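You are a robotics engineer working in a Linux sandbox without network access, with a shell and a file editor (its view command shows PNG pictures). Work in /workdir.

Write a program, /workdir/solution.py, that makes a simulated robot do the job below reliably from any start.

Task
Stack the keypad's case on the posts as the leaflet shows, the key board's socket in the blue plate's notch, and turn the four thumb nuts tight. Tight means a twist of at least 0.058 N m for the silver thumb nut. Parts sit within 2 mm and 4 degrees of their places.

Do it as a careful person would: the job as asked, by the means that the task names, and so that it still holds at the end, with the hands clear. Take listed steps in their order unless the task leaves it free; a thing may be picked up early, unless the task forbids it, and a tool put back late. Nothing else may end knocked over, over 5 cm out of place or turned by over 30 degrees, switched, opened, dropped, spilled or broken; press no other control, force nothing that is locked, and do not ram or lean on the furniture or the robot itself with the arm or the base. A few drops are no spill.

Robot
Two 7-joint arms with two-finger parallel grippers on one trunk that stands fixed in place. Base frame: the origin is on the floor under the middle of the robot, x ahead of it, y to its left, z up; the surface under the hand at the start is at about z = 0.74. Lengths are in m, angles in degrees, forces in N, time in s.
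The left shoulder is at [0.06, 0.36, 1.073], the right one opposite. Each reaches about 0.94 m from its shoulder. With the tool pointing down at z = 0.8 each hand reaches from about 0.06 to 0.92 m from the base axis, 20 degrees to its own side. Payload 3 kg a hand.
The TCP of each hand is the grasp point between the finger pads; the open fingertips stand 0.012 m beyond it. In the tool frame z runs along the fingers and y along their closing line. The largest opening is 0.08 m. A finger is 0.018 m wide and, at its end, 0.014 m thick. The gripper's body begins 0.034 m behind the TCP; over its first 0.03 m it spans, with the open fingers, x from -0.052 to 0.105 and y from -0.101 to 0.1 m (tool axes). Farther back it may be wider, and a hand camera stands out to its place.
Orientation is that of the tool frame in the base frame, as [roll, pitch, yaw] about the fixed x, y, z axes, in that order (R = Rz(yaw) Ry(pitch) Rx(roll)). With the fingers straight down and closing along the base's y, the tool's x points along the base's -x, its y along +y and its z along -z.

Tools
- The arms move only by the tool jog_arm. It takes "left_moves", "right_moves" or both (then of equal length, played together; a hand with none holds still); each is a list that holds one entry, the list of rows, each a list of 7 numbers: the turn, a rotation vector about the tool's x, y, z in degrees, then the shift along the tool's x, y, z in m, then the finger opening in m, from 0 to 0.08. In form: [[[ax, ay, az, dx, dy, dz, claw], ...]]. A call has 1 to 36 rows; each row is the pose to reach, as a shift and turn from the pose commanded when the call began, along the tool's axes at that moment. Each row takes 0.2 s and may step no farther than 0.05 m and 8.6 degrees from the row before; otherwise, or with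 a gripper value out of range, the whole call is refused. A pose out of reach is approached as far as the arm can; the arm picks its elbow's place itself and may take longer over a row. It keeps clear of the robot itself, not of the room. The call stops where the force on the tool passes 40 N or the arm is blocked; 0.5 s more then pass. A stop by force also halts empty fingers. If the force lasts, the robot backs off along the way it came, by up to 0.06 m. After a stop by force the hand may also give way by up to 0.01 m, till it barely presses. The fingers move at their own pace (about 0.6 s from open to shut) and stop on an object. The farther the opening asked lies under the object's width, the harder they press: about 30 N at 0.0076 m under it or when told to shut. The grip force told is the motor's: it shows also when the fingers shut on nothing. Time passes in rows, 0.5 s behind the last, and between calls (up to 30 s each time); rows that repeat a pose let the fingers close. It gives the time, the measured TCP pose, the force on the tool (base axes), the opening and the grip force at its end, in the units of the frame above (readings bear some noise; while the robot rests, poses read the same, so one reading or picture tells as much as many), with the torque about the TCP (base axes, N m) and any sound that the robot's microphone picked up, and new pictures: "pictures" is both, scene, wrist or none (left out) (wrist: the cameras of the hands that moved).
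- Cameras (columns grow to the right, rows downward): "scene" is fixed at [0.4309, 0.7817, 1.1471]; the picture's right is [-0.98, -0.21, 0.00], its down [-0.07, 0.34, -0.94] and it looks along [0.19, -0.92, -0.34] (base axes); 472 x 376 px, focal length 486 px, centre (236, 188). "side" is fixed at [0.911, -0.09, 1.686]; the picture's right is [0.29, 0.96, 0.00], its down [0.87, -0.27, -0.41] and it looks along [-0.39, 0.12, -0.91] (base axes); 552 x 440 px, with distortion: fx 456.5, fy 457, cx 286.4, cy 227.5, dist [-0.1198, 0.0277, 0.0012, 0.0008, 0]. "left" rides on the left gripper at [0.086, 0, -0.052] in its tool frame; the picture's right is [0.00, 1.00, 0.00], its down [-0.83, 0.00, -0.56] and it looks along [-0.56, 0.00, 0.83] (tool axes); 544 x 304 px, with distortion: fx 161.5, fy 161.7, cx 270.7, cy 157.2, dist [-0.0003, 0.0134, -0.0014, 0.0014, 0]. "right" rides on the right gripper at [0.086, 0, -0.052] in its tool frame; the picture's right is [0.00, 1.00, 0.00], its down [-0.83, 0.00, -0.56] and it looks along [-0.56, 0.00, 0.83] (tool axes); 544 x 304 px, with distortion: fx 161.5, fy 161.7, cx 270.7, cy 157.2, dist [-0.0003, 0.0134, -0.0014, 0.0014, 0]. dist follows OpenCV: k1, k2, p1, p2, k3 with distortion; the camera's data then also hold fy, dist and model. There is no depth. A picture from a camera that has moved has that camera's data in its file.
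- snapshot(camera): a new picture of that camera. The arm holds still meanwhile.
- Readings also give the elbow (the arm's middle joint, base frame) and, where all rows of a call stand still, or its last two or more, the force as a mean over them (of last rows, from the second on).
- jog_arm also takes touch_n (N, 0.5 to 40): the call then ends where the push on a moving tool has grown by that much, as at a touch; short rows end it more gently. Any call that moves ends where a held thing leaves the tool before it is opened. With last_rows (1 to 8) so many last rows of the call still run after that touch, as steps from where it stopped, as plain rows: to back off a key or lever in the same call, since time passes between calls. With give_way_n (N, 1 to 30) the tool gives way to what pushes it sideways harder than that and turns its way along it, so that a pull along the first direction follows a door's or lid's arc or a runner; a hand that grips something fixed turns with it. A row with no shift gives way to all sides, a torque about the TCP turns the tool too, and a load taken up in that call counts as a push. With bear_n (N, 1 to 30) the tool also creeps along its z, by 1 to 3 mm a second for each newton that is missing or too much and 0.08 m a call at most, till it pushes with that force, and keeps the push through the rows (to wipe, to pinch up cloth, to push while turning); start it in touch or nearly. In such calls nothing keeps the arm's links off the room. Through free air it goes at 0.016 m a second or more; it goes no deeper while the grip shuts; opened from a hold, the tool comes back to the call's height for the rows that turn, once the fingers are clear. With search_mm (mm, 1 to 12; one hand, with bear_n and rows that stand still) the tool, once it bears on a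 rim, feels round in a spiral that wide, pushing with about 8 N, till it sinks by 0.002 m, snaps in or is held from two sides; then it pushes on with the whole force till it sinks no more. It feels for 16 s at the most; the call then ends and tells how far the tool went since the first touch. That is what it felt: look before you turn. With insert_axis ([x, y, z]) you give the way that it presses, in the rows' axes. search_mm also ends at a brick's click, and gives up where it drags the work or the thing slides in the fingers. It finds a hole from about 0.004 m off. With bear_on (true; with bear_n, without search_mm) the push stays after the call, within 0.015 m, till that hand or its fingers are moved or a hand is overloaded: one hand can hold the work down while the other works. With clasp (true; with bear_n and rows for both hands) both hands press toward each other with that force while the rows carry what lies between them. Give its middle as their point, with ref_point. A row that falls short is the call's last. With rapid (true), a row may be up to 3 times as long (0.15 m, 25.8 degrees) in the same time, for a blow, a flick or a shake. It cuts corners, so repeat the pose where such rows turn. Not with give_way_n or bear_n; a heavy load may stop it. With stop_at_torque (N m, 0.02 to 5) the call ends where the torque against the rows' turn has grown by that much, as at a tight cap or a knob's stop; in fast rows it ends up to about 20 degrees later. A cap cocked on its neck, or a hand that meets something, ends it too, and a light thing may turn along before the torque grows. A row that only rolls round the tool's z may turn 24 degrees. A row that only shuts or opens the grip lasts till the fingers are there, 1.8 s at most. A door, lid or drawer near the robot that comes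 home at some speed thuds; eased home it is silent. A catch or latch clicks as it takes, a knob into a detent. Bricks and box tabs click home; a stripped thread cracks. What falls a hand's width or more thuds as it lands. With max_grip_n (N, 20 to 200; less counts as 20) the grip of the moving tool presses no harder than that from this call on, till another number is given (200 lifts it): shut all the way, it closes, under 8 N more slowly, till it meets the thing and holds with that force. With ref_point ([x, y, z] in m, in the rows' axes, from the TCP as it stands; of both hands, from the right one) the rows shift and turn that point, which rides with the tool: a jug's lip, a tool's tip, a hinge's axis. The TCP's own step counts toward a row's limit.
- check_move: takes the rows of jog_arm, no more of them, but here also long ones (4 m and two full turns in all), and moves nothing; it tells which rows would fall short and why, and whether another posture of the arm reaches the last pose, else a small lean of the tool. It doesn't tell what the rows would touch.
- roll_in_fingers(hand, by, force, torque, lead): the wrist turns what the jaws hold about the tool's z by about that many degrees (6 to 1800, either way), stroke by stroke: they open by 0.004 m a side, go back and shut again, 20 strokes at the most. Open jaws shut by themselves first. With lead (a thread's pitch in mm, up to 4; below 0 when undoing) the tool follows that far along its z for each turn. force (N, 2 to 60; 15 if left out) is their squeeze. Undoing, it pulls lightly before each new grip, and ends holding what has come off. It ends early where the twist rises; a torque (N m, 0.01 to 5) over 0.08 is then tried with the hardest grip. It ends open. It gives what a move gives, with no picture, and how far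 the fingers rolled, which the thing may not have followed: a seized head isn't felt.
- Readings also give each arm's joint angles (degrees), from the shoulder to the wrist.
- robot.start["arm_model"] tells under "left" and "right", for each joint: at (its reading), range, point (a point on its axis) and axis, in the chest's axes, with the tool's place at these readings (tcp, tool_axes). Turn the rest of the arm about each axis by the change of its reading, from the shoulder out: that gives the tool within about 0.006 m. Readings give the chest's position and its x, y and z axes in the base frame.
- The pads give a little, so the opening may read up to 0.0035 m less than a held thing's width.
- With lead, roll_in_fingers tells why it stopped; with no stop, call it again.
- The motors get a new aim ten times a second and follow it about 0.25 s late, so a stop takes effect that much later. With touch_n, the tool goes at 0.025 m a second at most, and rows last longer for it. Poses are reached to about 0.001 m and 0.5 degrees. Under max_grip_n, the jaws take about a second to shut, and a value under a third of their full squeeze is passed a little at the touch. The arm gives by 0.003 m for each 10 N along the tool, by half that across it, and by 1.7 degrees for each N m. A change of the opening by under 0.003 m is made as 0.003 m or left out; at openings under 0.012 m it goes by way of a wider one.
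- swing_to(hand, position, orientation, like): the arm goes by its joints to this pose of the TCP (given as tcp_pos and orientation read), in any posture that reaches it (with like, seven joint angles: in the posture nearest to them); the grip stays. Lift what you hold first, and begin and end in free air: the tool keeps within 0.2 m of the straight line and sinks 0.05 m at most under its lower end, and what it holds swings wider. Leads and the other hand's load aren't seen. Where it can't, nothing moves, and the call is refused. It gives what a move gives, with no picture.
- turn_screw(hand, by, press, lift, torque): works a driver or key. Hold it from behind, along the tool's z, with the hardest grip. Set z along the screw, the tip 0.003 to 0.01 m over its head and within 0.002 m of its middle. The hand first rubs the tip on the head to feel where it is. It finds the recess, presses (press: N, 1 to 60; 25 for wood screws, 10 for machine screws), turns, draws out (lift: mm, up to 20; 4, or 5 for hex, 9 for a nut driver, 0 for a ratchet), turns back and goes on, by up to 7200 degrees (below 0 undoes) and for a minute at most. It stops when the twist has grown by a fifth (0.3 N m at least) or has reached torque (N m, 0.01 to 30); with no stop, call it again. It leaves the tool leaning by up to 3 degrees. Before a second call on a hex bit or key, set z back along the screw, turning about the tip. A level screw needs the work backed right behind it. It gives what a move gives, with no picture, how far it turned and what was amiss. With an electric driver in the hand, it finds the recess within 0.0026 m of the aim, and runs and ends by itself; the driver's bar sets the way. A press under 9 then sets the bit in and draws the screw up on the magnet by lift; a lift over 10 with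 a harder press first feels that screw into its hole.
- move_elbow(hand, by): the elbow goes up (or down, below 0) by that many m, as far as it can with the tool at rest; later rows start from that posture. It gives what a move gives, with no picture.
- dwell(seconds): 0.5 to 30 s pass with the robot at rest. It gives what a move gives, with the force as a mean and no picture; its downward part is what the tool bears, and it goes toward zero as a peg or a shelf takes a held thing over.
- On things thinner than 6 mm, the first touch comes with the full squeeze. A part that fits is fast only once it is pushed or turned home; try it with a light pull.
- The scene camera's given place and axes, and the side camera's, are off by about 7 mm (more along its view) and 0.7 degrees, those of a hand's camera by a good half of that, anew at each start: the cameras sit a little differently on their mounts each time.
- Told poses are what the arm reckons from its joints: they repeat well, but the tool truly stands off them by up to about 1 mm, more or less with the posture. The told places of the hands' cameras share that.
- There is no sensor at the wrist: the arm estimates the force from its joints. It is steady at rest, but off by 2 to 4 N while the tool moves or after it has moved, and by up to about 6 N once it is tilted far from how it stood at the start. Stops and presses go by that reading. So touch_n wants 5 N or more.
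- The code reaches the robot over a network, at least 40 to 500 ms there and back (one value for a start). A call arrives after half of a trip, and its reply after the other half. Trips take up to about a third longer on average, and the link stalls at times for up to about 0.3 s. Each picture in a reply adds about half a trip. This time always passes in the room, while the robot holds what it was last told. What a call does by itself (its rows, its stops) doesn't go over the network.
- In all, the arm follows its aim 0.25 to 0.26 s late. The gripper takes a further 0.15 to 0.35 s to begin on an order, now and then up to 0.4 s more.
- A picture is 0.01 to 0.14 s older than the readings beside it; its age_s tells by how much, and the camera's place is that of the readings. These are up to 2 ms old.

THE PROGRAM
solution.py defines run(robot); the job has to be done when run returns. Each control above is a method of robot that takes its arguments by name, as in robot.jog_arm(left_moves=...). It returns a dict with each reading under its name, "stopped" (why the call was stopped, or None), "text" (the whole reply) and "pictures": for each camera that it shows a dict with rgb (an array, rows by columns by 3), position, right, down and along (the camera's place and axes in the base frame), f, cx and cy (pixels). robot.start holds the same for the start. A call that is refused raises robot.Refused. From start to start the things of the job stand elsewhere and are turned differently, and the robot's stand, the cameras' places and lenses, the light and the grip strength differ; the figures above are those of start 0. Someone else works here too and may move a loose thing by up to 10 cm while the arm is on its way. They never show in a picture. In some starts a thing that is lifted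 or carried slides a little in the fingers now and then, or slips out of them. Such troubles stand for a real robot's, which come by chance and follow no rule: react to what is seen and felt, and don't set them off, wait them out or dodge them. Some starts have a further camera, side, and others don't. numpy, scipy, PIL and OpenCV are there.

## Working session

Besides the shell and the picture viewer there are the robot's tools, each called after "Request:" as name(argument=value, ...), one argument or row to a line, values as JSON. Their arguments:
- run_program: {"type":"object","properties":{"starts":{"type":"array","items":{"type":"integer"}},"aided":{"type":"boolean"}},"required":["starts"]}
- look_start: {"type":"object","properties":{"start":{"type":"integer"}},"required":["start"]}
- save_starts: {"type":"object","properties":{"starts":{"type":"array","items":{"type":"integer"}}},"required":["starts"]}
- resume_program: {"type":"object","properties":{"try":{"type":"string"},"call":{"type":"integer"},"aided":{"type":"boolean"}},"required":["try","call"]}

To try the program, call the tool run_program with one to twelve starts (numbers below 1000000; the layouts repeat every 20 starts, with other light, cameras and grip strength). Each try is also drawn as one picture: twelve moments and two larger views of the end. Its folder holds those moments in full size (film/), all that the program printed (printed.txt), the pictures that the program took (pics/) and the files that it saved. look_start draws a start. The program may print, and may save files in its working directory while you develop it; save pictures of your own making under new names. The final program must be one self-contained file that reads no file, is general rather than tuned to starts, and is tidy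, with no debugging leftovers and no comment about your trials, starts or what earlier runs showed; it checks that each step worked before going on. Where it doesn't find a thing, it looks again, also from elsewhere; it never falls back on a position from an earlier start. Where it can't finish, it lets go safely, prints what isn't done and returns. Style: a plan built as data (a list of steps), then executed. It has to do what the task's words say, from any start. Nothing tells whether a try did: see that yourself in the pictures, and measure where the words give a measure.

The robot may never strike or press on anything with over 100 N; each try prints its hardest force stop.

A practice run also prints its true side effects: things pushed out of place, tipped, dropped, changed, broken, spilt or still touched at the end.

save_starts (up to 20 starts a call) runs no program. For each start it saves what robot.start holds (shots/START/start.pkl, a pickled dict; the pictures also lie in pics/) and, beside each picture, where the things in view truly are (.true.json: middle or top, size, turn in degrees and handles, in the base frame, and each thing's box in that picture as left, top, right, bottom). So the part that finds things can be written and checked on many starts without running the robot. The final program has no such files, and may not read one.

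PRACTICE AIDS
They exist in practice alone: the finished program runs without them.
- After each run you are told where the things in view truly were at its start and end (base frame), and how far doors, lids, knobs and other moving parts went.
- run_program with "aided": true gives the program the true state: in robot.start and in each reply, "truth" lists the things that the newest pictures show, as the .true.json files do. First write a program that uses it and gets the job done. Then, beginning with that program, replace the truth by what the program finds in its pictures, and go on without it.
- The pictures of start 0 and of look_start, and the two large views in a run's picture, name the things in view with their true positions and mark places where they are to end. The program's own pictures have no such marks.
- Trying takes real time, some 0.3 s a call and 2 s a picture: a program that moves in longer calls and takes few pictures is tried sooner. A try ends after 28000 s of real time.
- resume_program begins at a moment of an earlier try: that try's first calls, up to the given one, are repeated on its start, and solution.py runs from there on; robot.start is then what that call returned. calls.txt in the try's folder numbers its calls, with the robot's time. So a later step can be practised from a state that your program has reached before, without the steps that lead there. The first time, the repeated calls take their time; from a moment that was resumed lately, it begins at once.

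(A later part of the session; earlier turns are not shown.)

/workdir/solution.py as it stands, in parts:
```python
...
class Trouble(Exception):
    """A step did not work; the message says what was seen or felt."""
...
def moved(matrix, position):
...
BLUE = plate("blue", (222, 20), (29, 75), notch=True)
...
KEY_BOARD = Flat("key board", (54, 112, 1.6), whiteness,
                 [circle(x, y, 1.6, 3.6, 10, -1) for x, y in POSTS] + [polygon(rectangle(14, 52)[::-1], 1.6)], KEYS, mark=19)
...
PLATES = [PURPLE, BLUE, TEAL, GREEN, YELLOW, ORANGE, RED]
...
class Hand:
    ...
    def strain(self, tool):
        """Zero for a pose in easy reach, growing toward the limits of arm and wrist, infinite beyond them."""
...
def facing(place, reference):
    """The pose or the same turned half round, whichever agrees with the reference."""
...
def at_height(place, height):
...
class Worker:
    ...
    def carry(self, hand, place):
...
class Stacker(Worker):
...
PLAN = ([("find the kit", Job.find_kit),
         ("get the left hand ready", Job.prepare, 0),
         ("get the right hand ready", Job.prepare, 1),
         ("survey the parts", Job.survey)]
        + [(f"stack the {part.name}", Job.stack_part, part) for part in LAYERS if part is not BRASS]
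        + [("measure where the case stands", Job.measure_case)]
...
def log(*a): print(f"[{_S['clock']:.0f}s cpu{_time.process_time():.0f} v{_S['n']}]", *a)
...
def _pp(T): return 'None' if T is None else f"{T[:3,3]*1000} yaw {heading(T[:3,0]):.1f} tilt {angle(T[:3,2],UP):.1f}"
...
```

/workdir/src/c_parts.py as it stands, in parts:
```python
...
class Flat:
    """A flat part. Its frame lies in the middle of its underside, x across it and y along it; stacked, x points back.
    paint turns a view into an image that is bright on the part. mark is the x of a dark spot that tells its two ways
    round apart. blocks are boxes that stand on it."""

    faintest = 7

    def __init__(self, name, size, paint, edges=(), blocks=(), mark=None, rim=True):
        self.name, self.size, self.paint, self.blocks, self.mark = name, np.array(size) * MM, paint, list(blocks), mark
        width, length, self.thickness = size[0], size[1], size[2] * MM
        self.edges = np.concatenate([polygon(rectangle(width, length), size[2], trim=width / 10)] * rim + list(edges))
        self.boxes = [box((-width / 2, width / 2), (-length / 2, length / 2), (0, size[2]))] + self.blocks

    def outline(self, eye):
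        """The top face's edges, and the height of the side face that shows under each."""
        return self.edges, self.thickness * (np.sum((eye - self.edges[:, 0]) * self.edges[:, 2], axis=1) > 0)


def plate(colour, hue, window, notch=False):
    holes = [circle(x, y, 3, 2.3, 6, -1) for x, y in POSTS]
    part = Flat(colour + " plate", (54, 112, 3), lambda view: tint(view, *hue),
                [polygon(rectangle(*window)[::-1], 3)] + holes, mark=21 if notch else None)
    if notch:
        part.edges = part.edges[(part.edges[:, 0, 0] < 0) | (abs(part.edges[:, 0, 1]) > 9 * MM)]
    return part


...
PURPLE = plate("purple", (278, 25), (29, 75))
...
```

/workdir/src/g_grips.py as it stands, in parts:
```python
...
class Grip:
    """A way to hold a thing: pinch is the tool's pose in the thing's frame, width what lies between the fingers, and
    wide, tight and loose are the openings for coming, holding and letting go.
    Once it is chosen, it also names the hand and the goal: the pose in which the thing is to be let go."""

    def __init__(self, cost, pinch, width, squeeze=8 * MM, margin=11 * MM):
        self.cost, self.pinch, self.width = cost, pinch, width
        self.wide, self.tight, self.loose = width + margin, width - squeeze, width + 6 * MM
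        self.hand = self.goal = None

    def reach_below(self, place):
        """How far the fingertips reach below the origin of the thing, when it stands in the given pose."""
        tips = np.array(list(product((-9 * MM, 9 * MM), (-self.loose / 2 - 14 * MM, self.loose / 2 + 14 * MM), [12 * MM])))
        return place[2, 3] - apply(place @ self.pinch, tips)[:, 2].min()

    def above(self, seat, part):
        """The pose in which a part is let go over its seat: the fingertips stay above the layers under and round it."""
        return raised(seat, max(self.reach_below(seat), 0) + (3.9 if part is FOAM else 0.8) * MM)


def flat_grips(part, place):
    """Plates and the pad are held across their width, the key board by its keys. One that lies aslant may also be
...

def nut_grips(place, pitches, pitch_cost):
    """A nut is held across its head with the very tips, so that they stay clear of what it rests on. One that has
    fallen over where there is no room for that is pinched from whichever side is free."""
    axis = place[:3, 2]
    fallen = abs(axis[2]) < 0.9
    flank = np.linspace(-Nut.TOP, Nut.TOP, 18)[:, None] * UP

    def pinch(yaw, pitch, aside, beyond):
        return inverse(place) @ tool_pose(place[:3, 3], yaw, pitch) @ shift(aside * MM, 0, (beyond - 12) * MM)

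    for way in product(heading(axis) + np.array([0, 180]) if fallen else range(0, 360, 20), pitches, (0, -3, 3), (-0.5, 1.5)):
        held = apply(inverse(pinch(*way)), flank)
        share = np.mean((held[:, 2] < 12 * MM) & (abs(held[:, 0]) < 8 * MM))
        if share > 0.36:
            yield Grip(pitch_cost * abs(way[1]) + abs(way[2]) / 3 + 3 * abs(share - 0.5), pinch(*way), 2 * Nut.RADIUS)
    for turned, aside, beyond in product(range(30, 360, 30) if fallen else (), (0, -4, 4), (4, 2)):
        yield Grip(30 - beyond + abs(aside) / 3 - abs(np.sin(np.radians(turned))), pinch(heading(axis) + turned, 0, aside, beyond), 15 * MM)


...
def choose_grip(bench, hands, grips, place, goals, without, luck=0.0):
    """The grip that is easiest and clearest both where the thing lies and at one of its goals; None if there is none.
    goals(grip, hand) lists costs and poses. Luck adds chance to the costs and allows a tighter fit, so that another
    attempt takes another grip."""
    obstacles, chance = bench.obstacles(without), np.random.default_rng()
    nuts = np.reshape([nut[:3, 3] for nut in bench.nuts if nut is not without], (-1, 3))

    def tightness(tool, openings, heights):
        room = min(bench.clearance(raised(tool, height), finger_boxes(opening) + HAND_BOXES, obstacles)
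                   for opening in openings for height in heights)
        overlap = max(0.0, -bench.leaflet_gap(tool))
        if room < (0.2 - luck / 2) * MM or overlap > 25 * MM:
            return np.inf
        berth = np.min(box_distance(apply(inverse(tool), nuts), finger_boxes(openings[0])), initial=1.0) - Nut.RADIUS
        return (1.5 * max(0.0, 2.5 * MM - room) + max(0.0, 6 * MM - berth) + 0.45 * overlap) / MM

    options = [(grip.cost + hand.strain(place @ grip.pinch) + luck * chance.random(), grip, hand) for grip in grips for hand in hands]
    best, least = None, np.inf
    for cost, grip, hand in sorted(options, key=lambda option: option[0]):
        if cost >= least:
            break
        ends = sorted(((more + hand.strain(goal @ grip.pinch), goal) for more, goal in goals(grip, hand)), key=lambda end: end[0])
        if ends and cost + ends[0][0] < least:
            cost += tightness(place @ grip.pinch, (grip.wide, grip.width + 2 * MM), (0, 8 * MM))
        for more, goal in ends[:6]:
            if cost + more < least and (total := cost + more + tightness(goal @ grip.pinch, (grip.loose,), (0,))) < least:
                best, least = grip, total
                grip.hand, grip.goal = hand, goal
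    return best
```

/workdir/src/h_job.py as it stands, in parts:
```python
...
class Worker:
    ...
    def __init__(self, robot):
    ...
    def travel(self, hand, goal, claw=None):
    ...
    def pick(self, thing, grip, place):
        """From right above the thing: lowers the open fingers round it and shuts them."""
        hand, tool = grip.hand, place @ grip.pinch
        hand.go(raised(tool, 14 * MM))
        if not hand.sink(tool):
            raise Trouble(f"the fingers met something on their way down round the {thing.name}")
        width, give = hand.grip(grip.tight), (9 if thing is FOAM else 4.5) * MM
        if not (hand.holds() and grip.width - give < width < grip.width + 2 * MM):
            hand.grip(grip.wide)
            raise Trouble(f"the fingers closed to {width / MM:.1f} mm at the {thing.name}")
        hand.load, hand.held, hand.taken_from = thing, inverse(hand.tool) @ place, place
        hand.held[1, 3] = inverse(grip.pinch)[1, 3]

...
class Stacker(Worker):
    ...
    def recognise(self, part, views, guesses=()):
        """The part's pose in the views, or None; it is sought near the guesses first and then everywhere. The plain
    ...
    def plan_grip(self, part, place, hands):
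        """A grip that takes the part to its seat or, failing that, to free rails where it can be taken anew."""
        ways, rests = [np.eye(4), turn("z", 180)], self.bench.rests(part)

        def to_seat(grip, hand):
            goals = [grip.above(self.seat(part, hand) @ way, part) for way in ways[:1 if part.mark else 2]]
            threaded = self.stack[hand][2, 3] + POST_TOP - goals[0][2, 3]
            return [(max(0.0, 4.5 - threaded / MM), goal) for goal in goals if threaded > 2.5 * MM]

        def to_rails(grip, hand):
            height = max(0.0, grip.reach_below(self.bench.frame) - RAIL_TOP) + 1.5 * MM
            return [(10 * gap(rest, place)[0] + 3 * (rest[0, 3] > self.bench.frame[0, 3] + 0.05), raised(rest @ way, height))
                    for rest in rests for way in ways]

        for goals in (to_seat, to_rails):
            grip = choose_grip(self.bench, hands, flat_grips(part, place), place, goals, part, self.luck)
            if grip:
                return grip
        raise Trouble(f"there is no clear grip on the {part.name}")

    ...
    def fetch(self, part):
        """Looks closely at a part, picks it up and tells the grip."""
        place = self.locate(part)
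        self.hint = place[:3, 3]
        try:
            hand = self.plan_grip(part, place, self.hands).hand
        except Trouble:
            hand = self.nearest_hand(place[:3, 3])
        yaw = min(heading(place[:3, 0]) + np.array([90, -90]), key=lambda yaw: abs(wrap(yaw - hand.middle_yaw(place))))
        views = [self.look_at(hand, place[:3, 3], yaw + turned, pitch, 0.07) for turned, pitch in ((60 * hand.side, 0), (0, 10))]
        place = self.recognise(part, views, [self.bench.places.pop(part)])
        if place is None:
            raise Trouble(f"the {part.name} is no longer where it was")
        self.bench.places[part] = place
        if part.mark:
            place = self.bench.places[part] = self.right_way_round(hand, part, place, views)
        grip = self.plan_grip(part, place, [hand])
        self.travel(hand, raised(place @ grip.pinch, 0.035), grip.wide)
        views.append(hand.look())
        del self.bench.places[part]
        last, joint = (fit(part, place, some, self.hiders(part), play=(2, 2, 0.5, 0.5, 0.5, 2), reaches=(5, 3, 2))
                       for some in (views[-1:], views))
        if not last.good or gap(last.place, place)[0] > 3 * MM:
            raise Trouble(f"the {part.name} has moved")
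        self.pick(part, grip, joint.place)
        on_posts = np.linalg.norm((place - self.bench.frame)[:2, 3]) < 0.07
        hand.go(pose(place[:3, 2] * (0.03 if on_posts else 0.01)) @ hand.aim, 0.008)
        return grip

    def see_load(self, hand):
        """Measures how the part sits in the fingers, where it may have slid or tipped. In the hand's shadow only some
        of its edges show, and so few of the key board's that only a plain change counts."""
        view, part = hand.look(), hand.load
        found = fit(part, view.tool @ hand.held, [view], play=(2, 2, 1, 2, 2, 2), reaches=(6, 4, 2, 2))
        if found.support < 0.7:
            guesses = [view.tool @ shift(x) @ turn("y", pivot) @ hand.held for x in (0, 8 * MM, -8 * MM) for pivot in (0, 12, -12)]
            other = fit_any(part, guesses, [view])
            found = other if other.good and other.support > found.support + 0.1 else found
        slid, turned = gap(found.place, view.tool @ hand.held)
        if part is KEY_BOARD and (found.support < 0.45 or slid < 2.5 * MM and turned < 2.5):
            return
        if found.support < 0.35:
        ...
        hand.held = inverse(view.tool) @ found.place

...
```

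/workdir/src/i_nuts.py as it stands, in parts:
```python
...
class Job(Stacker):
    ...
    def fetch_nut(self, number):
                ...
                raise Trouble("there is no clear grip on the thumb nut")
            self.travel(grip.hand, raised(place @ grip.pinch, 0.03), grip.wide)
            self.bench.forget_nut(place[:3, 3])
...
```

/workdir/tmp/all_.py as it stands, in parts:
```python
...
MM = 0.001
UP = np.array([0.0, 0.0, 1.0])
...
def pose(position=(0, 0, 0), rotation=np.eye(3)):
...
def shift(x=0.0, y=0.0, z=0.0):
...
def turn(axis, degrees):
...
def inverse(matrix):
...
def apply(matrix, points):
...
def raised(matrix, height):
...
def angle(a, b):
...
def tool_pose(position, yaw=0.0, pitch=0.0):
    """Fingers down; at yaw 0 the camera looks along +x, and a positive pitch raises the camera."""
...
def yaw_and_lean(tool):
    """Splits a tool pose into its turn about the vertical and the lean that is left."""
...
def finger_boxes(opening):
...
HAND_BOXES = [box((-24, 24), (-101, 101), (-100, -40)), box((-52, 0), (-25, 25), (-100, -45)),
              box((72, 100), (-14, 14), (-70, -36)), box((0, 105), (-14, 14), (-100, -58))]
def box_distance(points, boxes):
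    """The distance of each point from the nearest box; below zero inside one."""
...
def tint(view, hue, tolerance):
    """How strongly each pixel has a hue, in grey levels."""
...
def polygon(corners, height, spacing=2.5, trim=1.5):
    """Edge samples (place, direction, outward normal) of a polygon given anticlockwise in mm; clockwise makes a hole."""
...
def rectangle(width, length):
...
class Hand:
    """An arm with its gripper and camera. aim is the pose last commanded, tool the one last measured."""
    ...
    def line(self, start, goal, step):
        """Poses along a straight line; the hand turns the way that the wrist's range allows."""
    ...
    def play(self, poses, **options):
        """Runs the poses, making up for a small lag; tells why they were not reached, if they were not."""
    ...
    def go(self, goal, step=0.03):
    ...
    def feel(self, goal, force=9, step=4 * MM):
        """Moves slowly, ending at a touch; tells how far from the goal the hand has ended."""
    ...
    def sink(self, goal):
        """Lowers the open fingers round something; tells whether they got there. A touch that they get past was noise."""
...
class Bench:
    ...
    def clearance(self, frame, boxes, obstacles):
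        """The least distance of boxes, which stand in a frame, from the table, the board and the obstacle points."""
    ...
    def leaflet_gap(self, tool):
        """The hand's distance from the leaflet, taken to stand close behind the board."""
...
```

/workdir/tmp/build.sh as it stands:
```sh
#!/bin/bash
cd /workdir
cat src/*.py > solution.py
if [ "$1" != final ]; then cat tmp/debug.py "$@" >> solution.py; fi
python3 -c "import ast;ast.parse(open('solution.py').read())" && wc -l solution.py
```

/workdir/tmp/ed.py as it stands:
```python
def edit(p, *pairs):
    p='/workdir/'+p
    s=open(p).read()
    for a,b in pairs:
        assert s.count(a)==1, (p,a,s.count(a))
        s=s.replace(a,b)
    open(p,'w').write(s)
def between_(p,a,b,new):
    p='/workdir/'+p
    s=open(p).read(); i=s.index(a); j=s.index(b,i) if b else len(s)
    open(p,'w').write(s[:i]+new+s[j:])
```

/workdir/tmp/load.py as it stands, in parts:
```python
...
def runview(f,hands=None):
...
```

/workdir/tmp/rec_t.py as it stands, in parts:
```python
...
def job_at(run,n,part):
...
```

View /workdir/tmp/a.png

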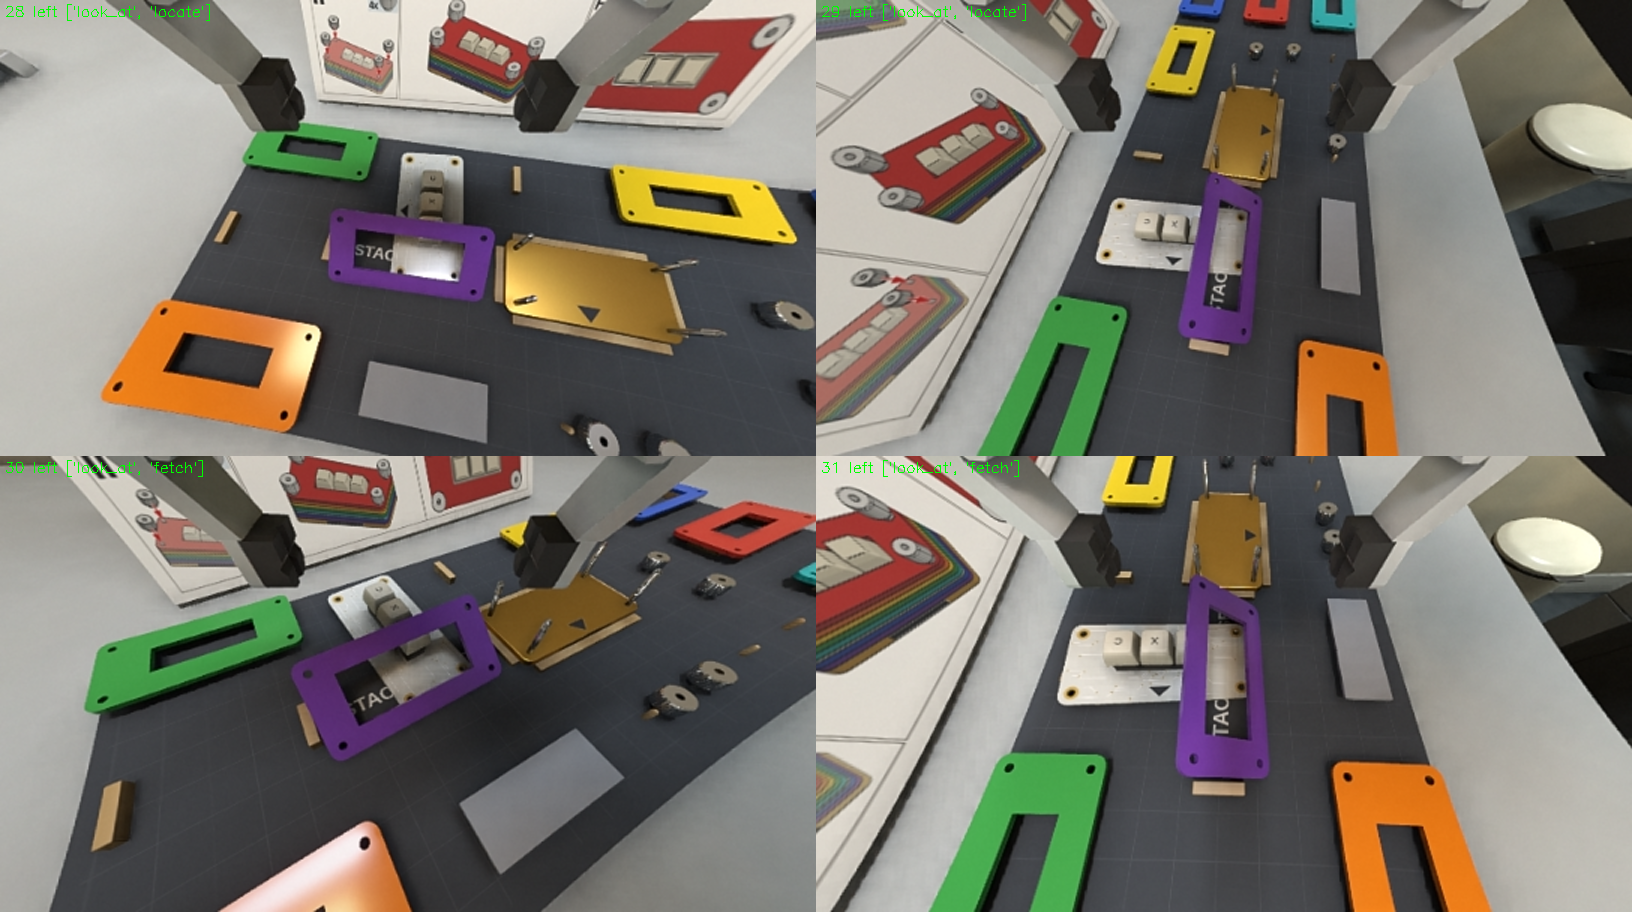

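```bash
cd /workdir && grep "fit key board" runs/039_start124/log.txt | cut -c1-140 | head -14; cat > tmp/t_touch.py <<'EOF'

def run(robot):
    h = Hand(robot, 'left')
    print(h.tool[:3,3], h.width, robot.start['left_contact_force'], robot.start['left_joint angles'], robot.start['left_orientation'])
    h.claw = 0.0
    goal = raised(h.aim, -0.027)
    print(h.feel(goal, 7, 2*MM), h.tool[:3,3], h.force)
    r = robot.dwell(seconds=1); print(r['left_contact_force'], r['left_tcp_pos'])
    print(h.play(h.line(h.aim, raised(h.aim, 0.006), 0.03)), h.tool[:3,3], h.force)
EOF
tmp/build.sh tmp/t_touch.py
```

```text
[355s cpu41 v51] fit key board [716.03 -96.69 802.87] yaw 2.6 tilt 1.3 sup 0.49 n 116
[360s cpu41 v52] fit key board [ 717.37 -100.46  792.08] yaw -2.0 tilt 1.8 sup 0.52 n 116
[364s cpu41 v53] fit key board [716.36 -98.79 791.64] yaw 0.7 tilt 0.8 sup 0.46 n 117
[368s cpu41 v54] fit key board [ 716.28 -101.35  791.82] yaw 1.0 tilt 1.4 sup 0.47 n 118
[372s cpu41 v55] fit key board [716.26 -99.39 791.25] yaw -0.0 tilt 0.1 sup 0.39 n 119
[376s cpu42 v56] fit key board [715.76 -99.08 792.08] yaw -0.0 tilt 0.2 sup 0.39 n 119
[380s cpu42 v57] fit key board [717.02 -98.84 792.09] yaw 0.8 tilt 0.6 sup 0.40 n 118
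[385s cpu42 v58] fit key board [ 716.38 -100.48  791.34] yaw 0.1 tilt 0.1 sup 0.45 n 118
[389s cpu42 v59] fit key board [ 716.19 -100.38  791.56] yaw 0.2 tilt 0.2 sup 0.44 n 119
[393s cpu42 v60] fit key board [717.16 -99.   792.51] yaw 0.1 tilt 0.6 sup 0.45 n 119
[397s cpu42 v61] fit key board [716.81 -99.57 791.99] yaw -0.1 tilt 0.5 sup 0.40 n 119
[488s cpu46 v72] fit key board [716.85 -97.29 804.26] yaw 0.1 tilt 0.5 sup 0.53 n 114
1767 solution.py
```

Request:
resume_program(
  try="039_start124",
  call=7,
  aided=true,
)

```text
start 124: the program ran to its end; ended at 25 s after 3 calls; force stops 0; side effects: none; picture: runs/040_start124/film.png
truly, at the start (base frame, m): purple case plate middle [0.718, 0.131, 0.758], turned -90.0 degrees; blue case plate middle [0.802, -0.331, 0.758], turned -90.0 degrees; white key board middle [0.802, -0.011, 0.768], turned -90.0 degrees; teal case plate middle [0.634, -0.331, 0.758], turned -90.0 degrees; green case plate middle [0.802, 0.131, 0.758], turned -90.0 degrees; yellow case plate middle [0.802, -0.189, 0.758], turned -90.0 degrees; orange case plate middle [0.634, 0.131, 0.758], turned -90.0 degrees; red case plate middle [0.718, -0.331, 0.758], turned -90.0 degrees; grey foam pad middle [0.634, 0.004, 0.758], turned -90.0 degrees; silver thumb nut middle [0.614, -0.107, 0.756], turned -38.0 degrees; silver thumb nut middle [0.703, -0.001, 0.756], turned 172.0 degrees; silver thumb nut middle [0.624, -0.18, 0.756], turned -112.0 degrees; silver thumb nut middle [0.711, -0.197, 0.756], turned 169.0 degrees; green plug middle [0.684, 0.485, 0.745], turned -90.0 degrees; brass bottom plate middle [0.718, -0.1, 0.767], turned -90.0 degrees; black kit board middle [0.718, -0.1, 0.749], turned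 -90.0 degrees
truly, at the end (base frame, m): purple case plate middle [0.718, 0.131, 0.758], turned -90.0 degrees; blue case plate middle [0.802, -0.331, 0.758], turned -90.0 degrees; white key board middle [0.802, -0.011, 0.768], turned -90.0 degrees; teal case plate middle [0.634, -0.331, 0.758], turned -90.0 degrees; green case plate middle [0.802, 0.131, 0.758], turned -90.0 degrees; yellow case plate middle [0.802, -0.189, 0.758], turned -90.0 degrees; orange case plate middle [0.634, 0.131, 0.758], turned -90.0 degrees; red case plate middle [0.718, -0.331, 0.758], turned -90.0 degrees; grey foam pad middle [0.634, 0.004, 0.758], turned -90.0 degrees; silver thumb nut middle [0.614, -0.107, 0.756], turned -38.0 degrees; silver thumb nut middle [0.703, -0.001, 0.756], turned 172.0 degrees; silver thumb nut middle [0.624, -0.18, 0.756], turned -112.0 degrees; silver thumb nut middle [0.711, -0.197, 0.756], turned 169.0 degrees; brass bottom plate middle [0.718, -0.1, 0.767], turned -90.0 degrees; black kit board middle [0.718, -0.1, 0.749], turned -90.0 degrees; leaflet middle [0.98, -0.12, 0.873], turned -93.0 degrees
[ 0.72 -0.08  0.78] 0.0 [0.8, 0.2, 1.1] [20.9, 68.4, 19.8, 57.0, -12.0, 51.7, -55.1] [-179.9, 10.1, 90.2]
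0.014609928131240126 [ 0.72 -0.08  0.77] [-0.3  1.1  1. ]
[-0.6, 1.2, 0.3] [0.7222, -0.0812, 0.7702]
None [ 0.72 -0.08  0.78] [-1.2  0.  -1.1]
```

```bash
cd /workdir && cat > tmp/t_touch.py <<'EOF'

def run(robot):
    s = robot.start
    print(s['left_tcp_pos'], s['left_width'], s['left_contact_force'], s['left_joint angles'], s['left_orientation'], s['stopped'])
    print([l for l in s['text'].splitlines() if not l.startswith(('left_', 'right_', 'chest'))][:6])
    r = robot.dwell(seconds=1); print(r['left_contact_force'], r['left_tcp_pos'])
EOF
tmp/build.sh tmp/t_touch.py; head -5 runs/039_start124/log.txt | cut -c1-250
```

```text
1764 solution.py
[24s cpu8 v2]   stopped: stopped in row 1 (left hand): the force on the tool passed its limit at 40 N (the readings are from after the stop); the commanded pose is now the measured one
Trouble, trying to get the left hand ready: the left hand did not arrive: stopped in row 1 (left hand): the force on the tool passed its limit at 40 N (the readings are from after the stop); the commanded pose is now the measured one
[32s cpu8 v2] touch left 757.4 expected 756.0
[35s cpu8 v2] touch left 756.5 expected 756.0
[38s cpu8 v2] touch left 756.2 expected 756.0
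```

Request:
resume_program(
  try="039_start124",
  call=8,
  aided=true,
)

```text
start 124: the program ran to its end; ended at 24 s after 1 calls; force stops 1, the hardest at 40 N; side effects: sc base is still touched; picture: runs/041_start124/film.png
truly, at the start (base frame, m): purple case plate middle [0.718, 0.131, 0.758], turned -90.0 degrees; blue case plate middle [0.802, -0.331, 0.758], turned -90.0 degrees; white key board middle [0.802, -0.011, 0.768], turned -90.0 degrees; teal case plate middle [0.634, -0.331, 0.758], turned -90.0 degrees; green case plate middle [0.802, 0.131, 0.758], turned -90.0 degrees; yellow case plate middle [0.802, -0.189, 0.758], turned -90.0 degrees; orange case plate middle [0.634, 0.131, 0.758], turned -90.0 degrees; red case plate middle [0.718, -0.331, 0.758], turned -90.0 degrees; grey foam pad middle [0.634, 0.004, 0.758], turned -90.0 degrees; silver thumb nut middle [0.614, -0.107, 0.756], turned -38.0 degrees; silver thumb nut middle [0.703, -0.001, 0.756], turned 172.0 degrees; silver thumb nut middle [0.624, -0.18, 0.756], turned -112.0 degrees; silver thumb nut middle [0.711, -0.197, 0.756], turned 169.0 degrees; green plug middle [0.684, 0.485, 0.745], turned -90.0 degrees; brass bottom plate middle [0.718, -0.1, 0.767], turned -90.0 degrees; black kit board middle [0.718, -0.1, 0.749], turned -90.0 degrees
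truly, at the end (base frame, m): purple case plate middle [0.718, 0.131, 0.758], turned -90.0 degrees; blue case plate middle [0.802, -0.331, 0.758], turned -90.0 degrees; white key board middle [0.802, -0.011, 0.768], turned -90.0 degrees; teal case plate middle [0.634, -0.331, 0.758], turned -90.0 degrees; green case plate middle [0.802, 0.131, 0.758], turned -90.0 degrees; yellow case plate middle [0.802, -0.189, 0.758], turned -90.0 degrees; orange case plate middle [0.634, 0.131, 0.758], turned -90.0 degrees; red case plate middle [0.718, -0.331, 0.758], turned -90.0 degrees; grey foam pad middle [0.634, 0.004, 0.758], turned -90.0 degrees; silver thumb nut middle [0.614, -0.107, 0.756], turned -38.0 degrees; silver thumb nut middle [0.703, -0.001, 0.756], turned 172.0 degrees; silver thumb nut middle [0.624, -0.18, 0.756], turned -112.0 degrees; silver thumb nut middle [0.711, -0.197, 0.756], turned 169.0 degrees; brass bottom plate middle [0.718, -0.1, 0.767], turned -90.0 degrees; black kit board middle [0.718, -0.1, 0.749], turned -90.0 degrees; leaflet middle [0.98, -0.12, 0.873], turned -93.0 degrees
[0.7219, -0.0806, 0.7703] 0.0 [-0.2, 0.0, 0.9] [21.1, 70.0, 19.6, 55.7, -12.1, 51.2, -55.2] [-179.9, 10.1, 90.2] stopped in row 10 (left hand): the force on the tool changed by as much as was asked; the commanded pose now lies on the row's line, as far along as the tool got
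['clock: 22.6', "left joints allow a turn about the tool's z of: [160.0, -190.0]", "stopped in row 10 (left hand): the force on the tool changed by as much as was asked; the commanded pose now lies on the row's line, as far along as the tool got"]
[0.5, 1.0, -0.5] [0.7219, -0.0806, 0.7702]
```

```bash
cd /workdir/tmp && cat > /tmp/e5.py <<'EOF'
import sys; sys.path.insert(0,'/workdir/tmp')
from ed import *
edit('src/c_parts.py',
('''    round apart. blocks are boxes that stand on it."""
''','''    round apart. blocks are boxes that stand on it, and bar is the width of a plate's end beside its window."""
'''),
('''    def __init__(self, name, size, paint, edges=(), blocks=(), mark=None, rim=True):
        self.name, self.size, self.paint, self.blocks, self.mark = name, np.array(size) * MM, paint, list(blocks), mark
''','''    def __init__(self, name, size, paint, edges=(), blocks=(), mark=None, bar=None, rim=True):
        self.name, self.size, self.paint = name, np.array(size) * MM, paint
        self.blocks, self.mark, self.bar = list(blocks), mark, bar
'''),
('''    part = Flat(colour + " plate", (54, 112, 3), lambda view: tint(view, *hue),
                [polygon(rectangle(*window)[::-1], 3)] + holes, mark=21 if notch else None)
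''','''    part = Flat(colour + " plate", (54, 112, 3), lambda view: tint(view, *hue),
                [polygon(rectangle(*window)[::-1], 3)] + holes, mark=21 if notch else None, bar=(112 - window[1]) / 2 * MM)
'''))
edit('src/g_grips.py',
('''    wide, tight and loose are the openings for coming, holding and letting go.
''','''    wide, tight and loose are the openings for coming, holding and letting go. The fingers come from the side called way.
'''),
('''    def __init__(self, cost, pinch, width, squeeze=8 * MM, margin=11 * MM):
        self.cost, self.pinch, self.width = cost, pinch, width
''','''    def __init__(self, cost, pinch, width, squeeze=8 * MM, margin=11 * MM, way=UP):
        self.cost, self.pinch, self.width, self.way = cost, pinch, width, way
'''),
('''    def reach_below(self, place):
''','''    def before(self, place, distance):
        """The tool's pose on its way to the thing."""
        return pose(distance * self.way) @ place @ self.pinch

    def reach_below(self, place):
'''),
('''def nut_grips(''','''def bar_grips(part, place):
    """A plate that leans or lies too tightly for that is held by one of its ends, with a finger in its window."""
    ways = product((1, -1), (0, 180), range(-16, 17, 8), (0, -8, 8), [(4.5, 0), (2, 1.5), (0.5, 4)])
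    for end, yaw, pitch, roll, (beyond, cost) in ways if part.bar else ():
        middle = (0, end * (part.size[1] - part.bar) / 2, part.thickness / 2)
        pinch = tool_pose(middle, yaw, pitch) @ turn("x", roll) @ shift(z=(beyond - 12) * MM)
        yield Grip(cost + abs(pitch) / 7 + abs(roll) / 3, pinch, part.bar, way=(place @ pinch)[:3, 2] * -1)


def nut_grips('''),
('''    def tightness(tool, openings, heights):
        room = min(bench.clearance(raised(tool, height), finger_boxes(opening) + HAND_BOXES, obstacles)
                   for opening in openings for height in heights)
        overlap = max(0.0, -bench.leaflet_gap(tool))
''','''    def tightness(tools, openings):
        room = min(bench.clearance(tool, finger_boxes(opening) + HAND_BOXES, obstacles) for tool, opening in product(tools, openings))
        overlap = max(0.0, -bench.leaflet_gap(tools[0]))
'''),
('box_distance(apply(inverse(tool), nuts)','box_distance(apply(inverse(tools[0]), nuts)'),
('''tightness(place @ grip.pinch, (grip.wide, grip.width + 2 * MM), (0, 8 * MM))''','''tightness([grip.before(place, 0), grip.before(place, 8 * MM)], [grip.wide, grip.width + 2 * MM])'''),
('''tightness(goal @ grip.pinch, (grip.loose,), (0,))''','''tightness([goal @ grip.pinch], [grip.loose])'''))
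edit('src/h_job.py',
('''        """From right above the thing: lowers the open fingers round it and shuts them."""
        hand, tool = grip.hand, place @ grip.pinch
        hand.go(raised(tool, 14 * MM))
        if not hand.sink(tool):
''','''        """From close above the thing: lowers the open fingers round it and shuts them."""
        hand = grip.hand
        hand.go(grip.before(place, 14 * MM))
        if not hand.sink(place @ grip.pinch):
'''),
('''        for goals in (to_seat, to_rails):
            grip = choose_grip(self.bench, hands, flat_grips(part, place), place, goals, part, self.luck)
''','''        for grips, goals in ((flat_grips, to_seat), (flat_grips, to_rails), (bar_grips, to_rails)):
            grip = choose_grip(self.bench, hands, grips(part, place), place, goals, part, self.luck)
'''),
('''self.travel(hand, raised(place @ grip.pinch, 0.035), grip.wide)''','''self.travel(hand, grip.before(place, 0.035), grip.wide)'''),
('''(found.support < 0.45 or slid''','''(not found.good or slid'''))
edit('src/i_nuts.py',('''self.travel(grip.hand, raised(place @ grip.pinch, 0.03), grip.wide)''','''self.travel(grip.hand, grip.before(place, 0.03), grip.wide)'''))
EOF
python3 /tmp/e5.py && sed -i 's/way=(place @ pinch)\[:3, 2\] \* -1)/way=-(place @ pinch)[:3, 2])/' ../src/g_grips.py && cat > bar_t.py <<'EOF'
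from rec_t import *
import os
run=os.path.dirname(glob.glob('/workdir/runs/039_start128/**/v031.pkl',recursive=True)[0])
J,t=job_at(run,31,PURPLE); views=[runview(f'{run}/v{i:03d}.pkl') for i in (30,31)]
P=J.recognise(PURPLE,views); print(P[:3,3],angle(P[:3,2],UP)); J.bench.places[PURPLE]=P
t0=time.time(); g=J.plan_grip(PURPLE,P,J.hands[:1]); print(time.time()-t0, g.cost, g.pinch[:3,3]*1000, yaw_and_lean(P@g.pinch), g.goal[:3,3], g.way)
EOF
OMP_NUM_THREADS=1 python3 bar_t.py
```

```text
[0.67 0.13 0.77] 36.40204201354485
49.599541664123535 1.5 [ 0.   46.75 11.5 ] (np.float64(181.97812850879666), array([  1.5 , -36.37,  -0.  ])) [0.67 0.23 0.76] [-0.59 -0.02  0.8 ]
```

```bash
cd /workdir && cat > tmp/t_lean.py <<'EOF'

# ---- development only: drops plates so that they come to lean
_rng = np.random.default_rng(); _dropped = set()
_lower = Stacker.lower_onto_posts
def _lower2(self, grip):
    hand, part = grip.hand, grip.hand.load
    if part in PLATES and part not in _dropped and _rng.random() < 0.6:
        _dropped.add(part)
        seat = facing(self.seat(part, hand), grip.goal)
        if part in (PURPLE, BLUE):
            k = self.bench.places[KEY_BOARD]
            goal = moved(seat, k[:3, 3] + [_rng.uniform(-.04, .01), _rng.uniform(-.04, .04), 0])
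        else:
            goal = seat @ shift(_rng.choice([-1, 1]) * _rng.uniform(0.028, 0.052), _rng.uniform(-0.05, 0.05)) @ turn('z', _rng.uniform(-10, 10))
        goal = at_height(goal, 0.798)
        if hand.strain(goal @ inverse(hand.held)) < 4.5 and self.bench.leaflet_gap(goal @ inverse(hand.held)) > -0.02:
            self.carry(hand, goal)
            claw = hand.claw
            log('DROP', part.name, _pp(hand.tool @ hand.held))
            hand.grip(hand.width + 0.008); hand.grip(claw)
            raise Trouble(f"drop")
    return _lower(self, grip)
Stacker.lower_onto_posts = _lower2
del PLAN[14:]
EOF
tmp/build.sh tmp/t_lean.py; python3 -c "
import solution; print([p[0] for p in solution.PLAN][-3:])"; rm -rf __pycache__
```

```text
1795 solution.py
['stack the orange plate', 'stack the red plate', 'measure where the case stands']
```

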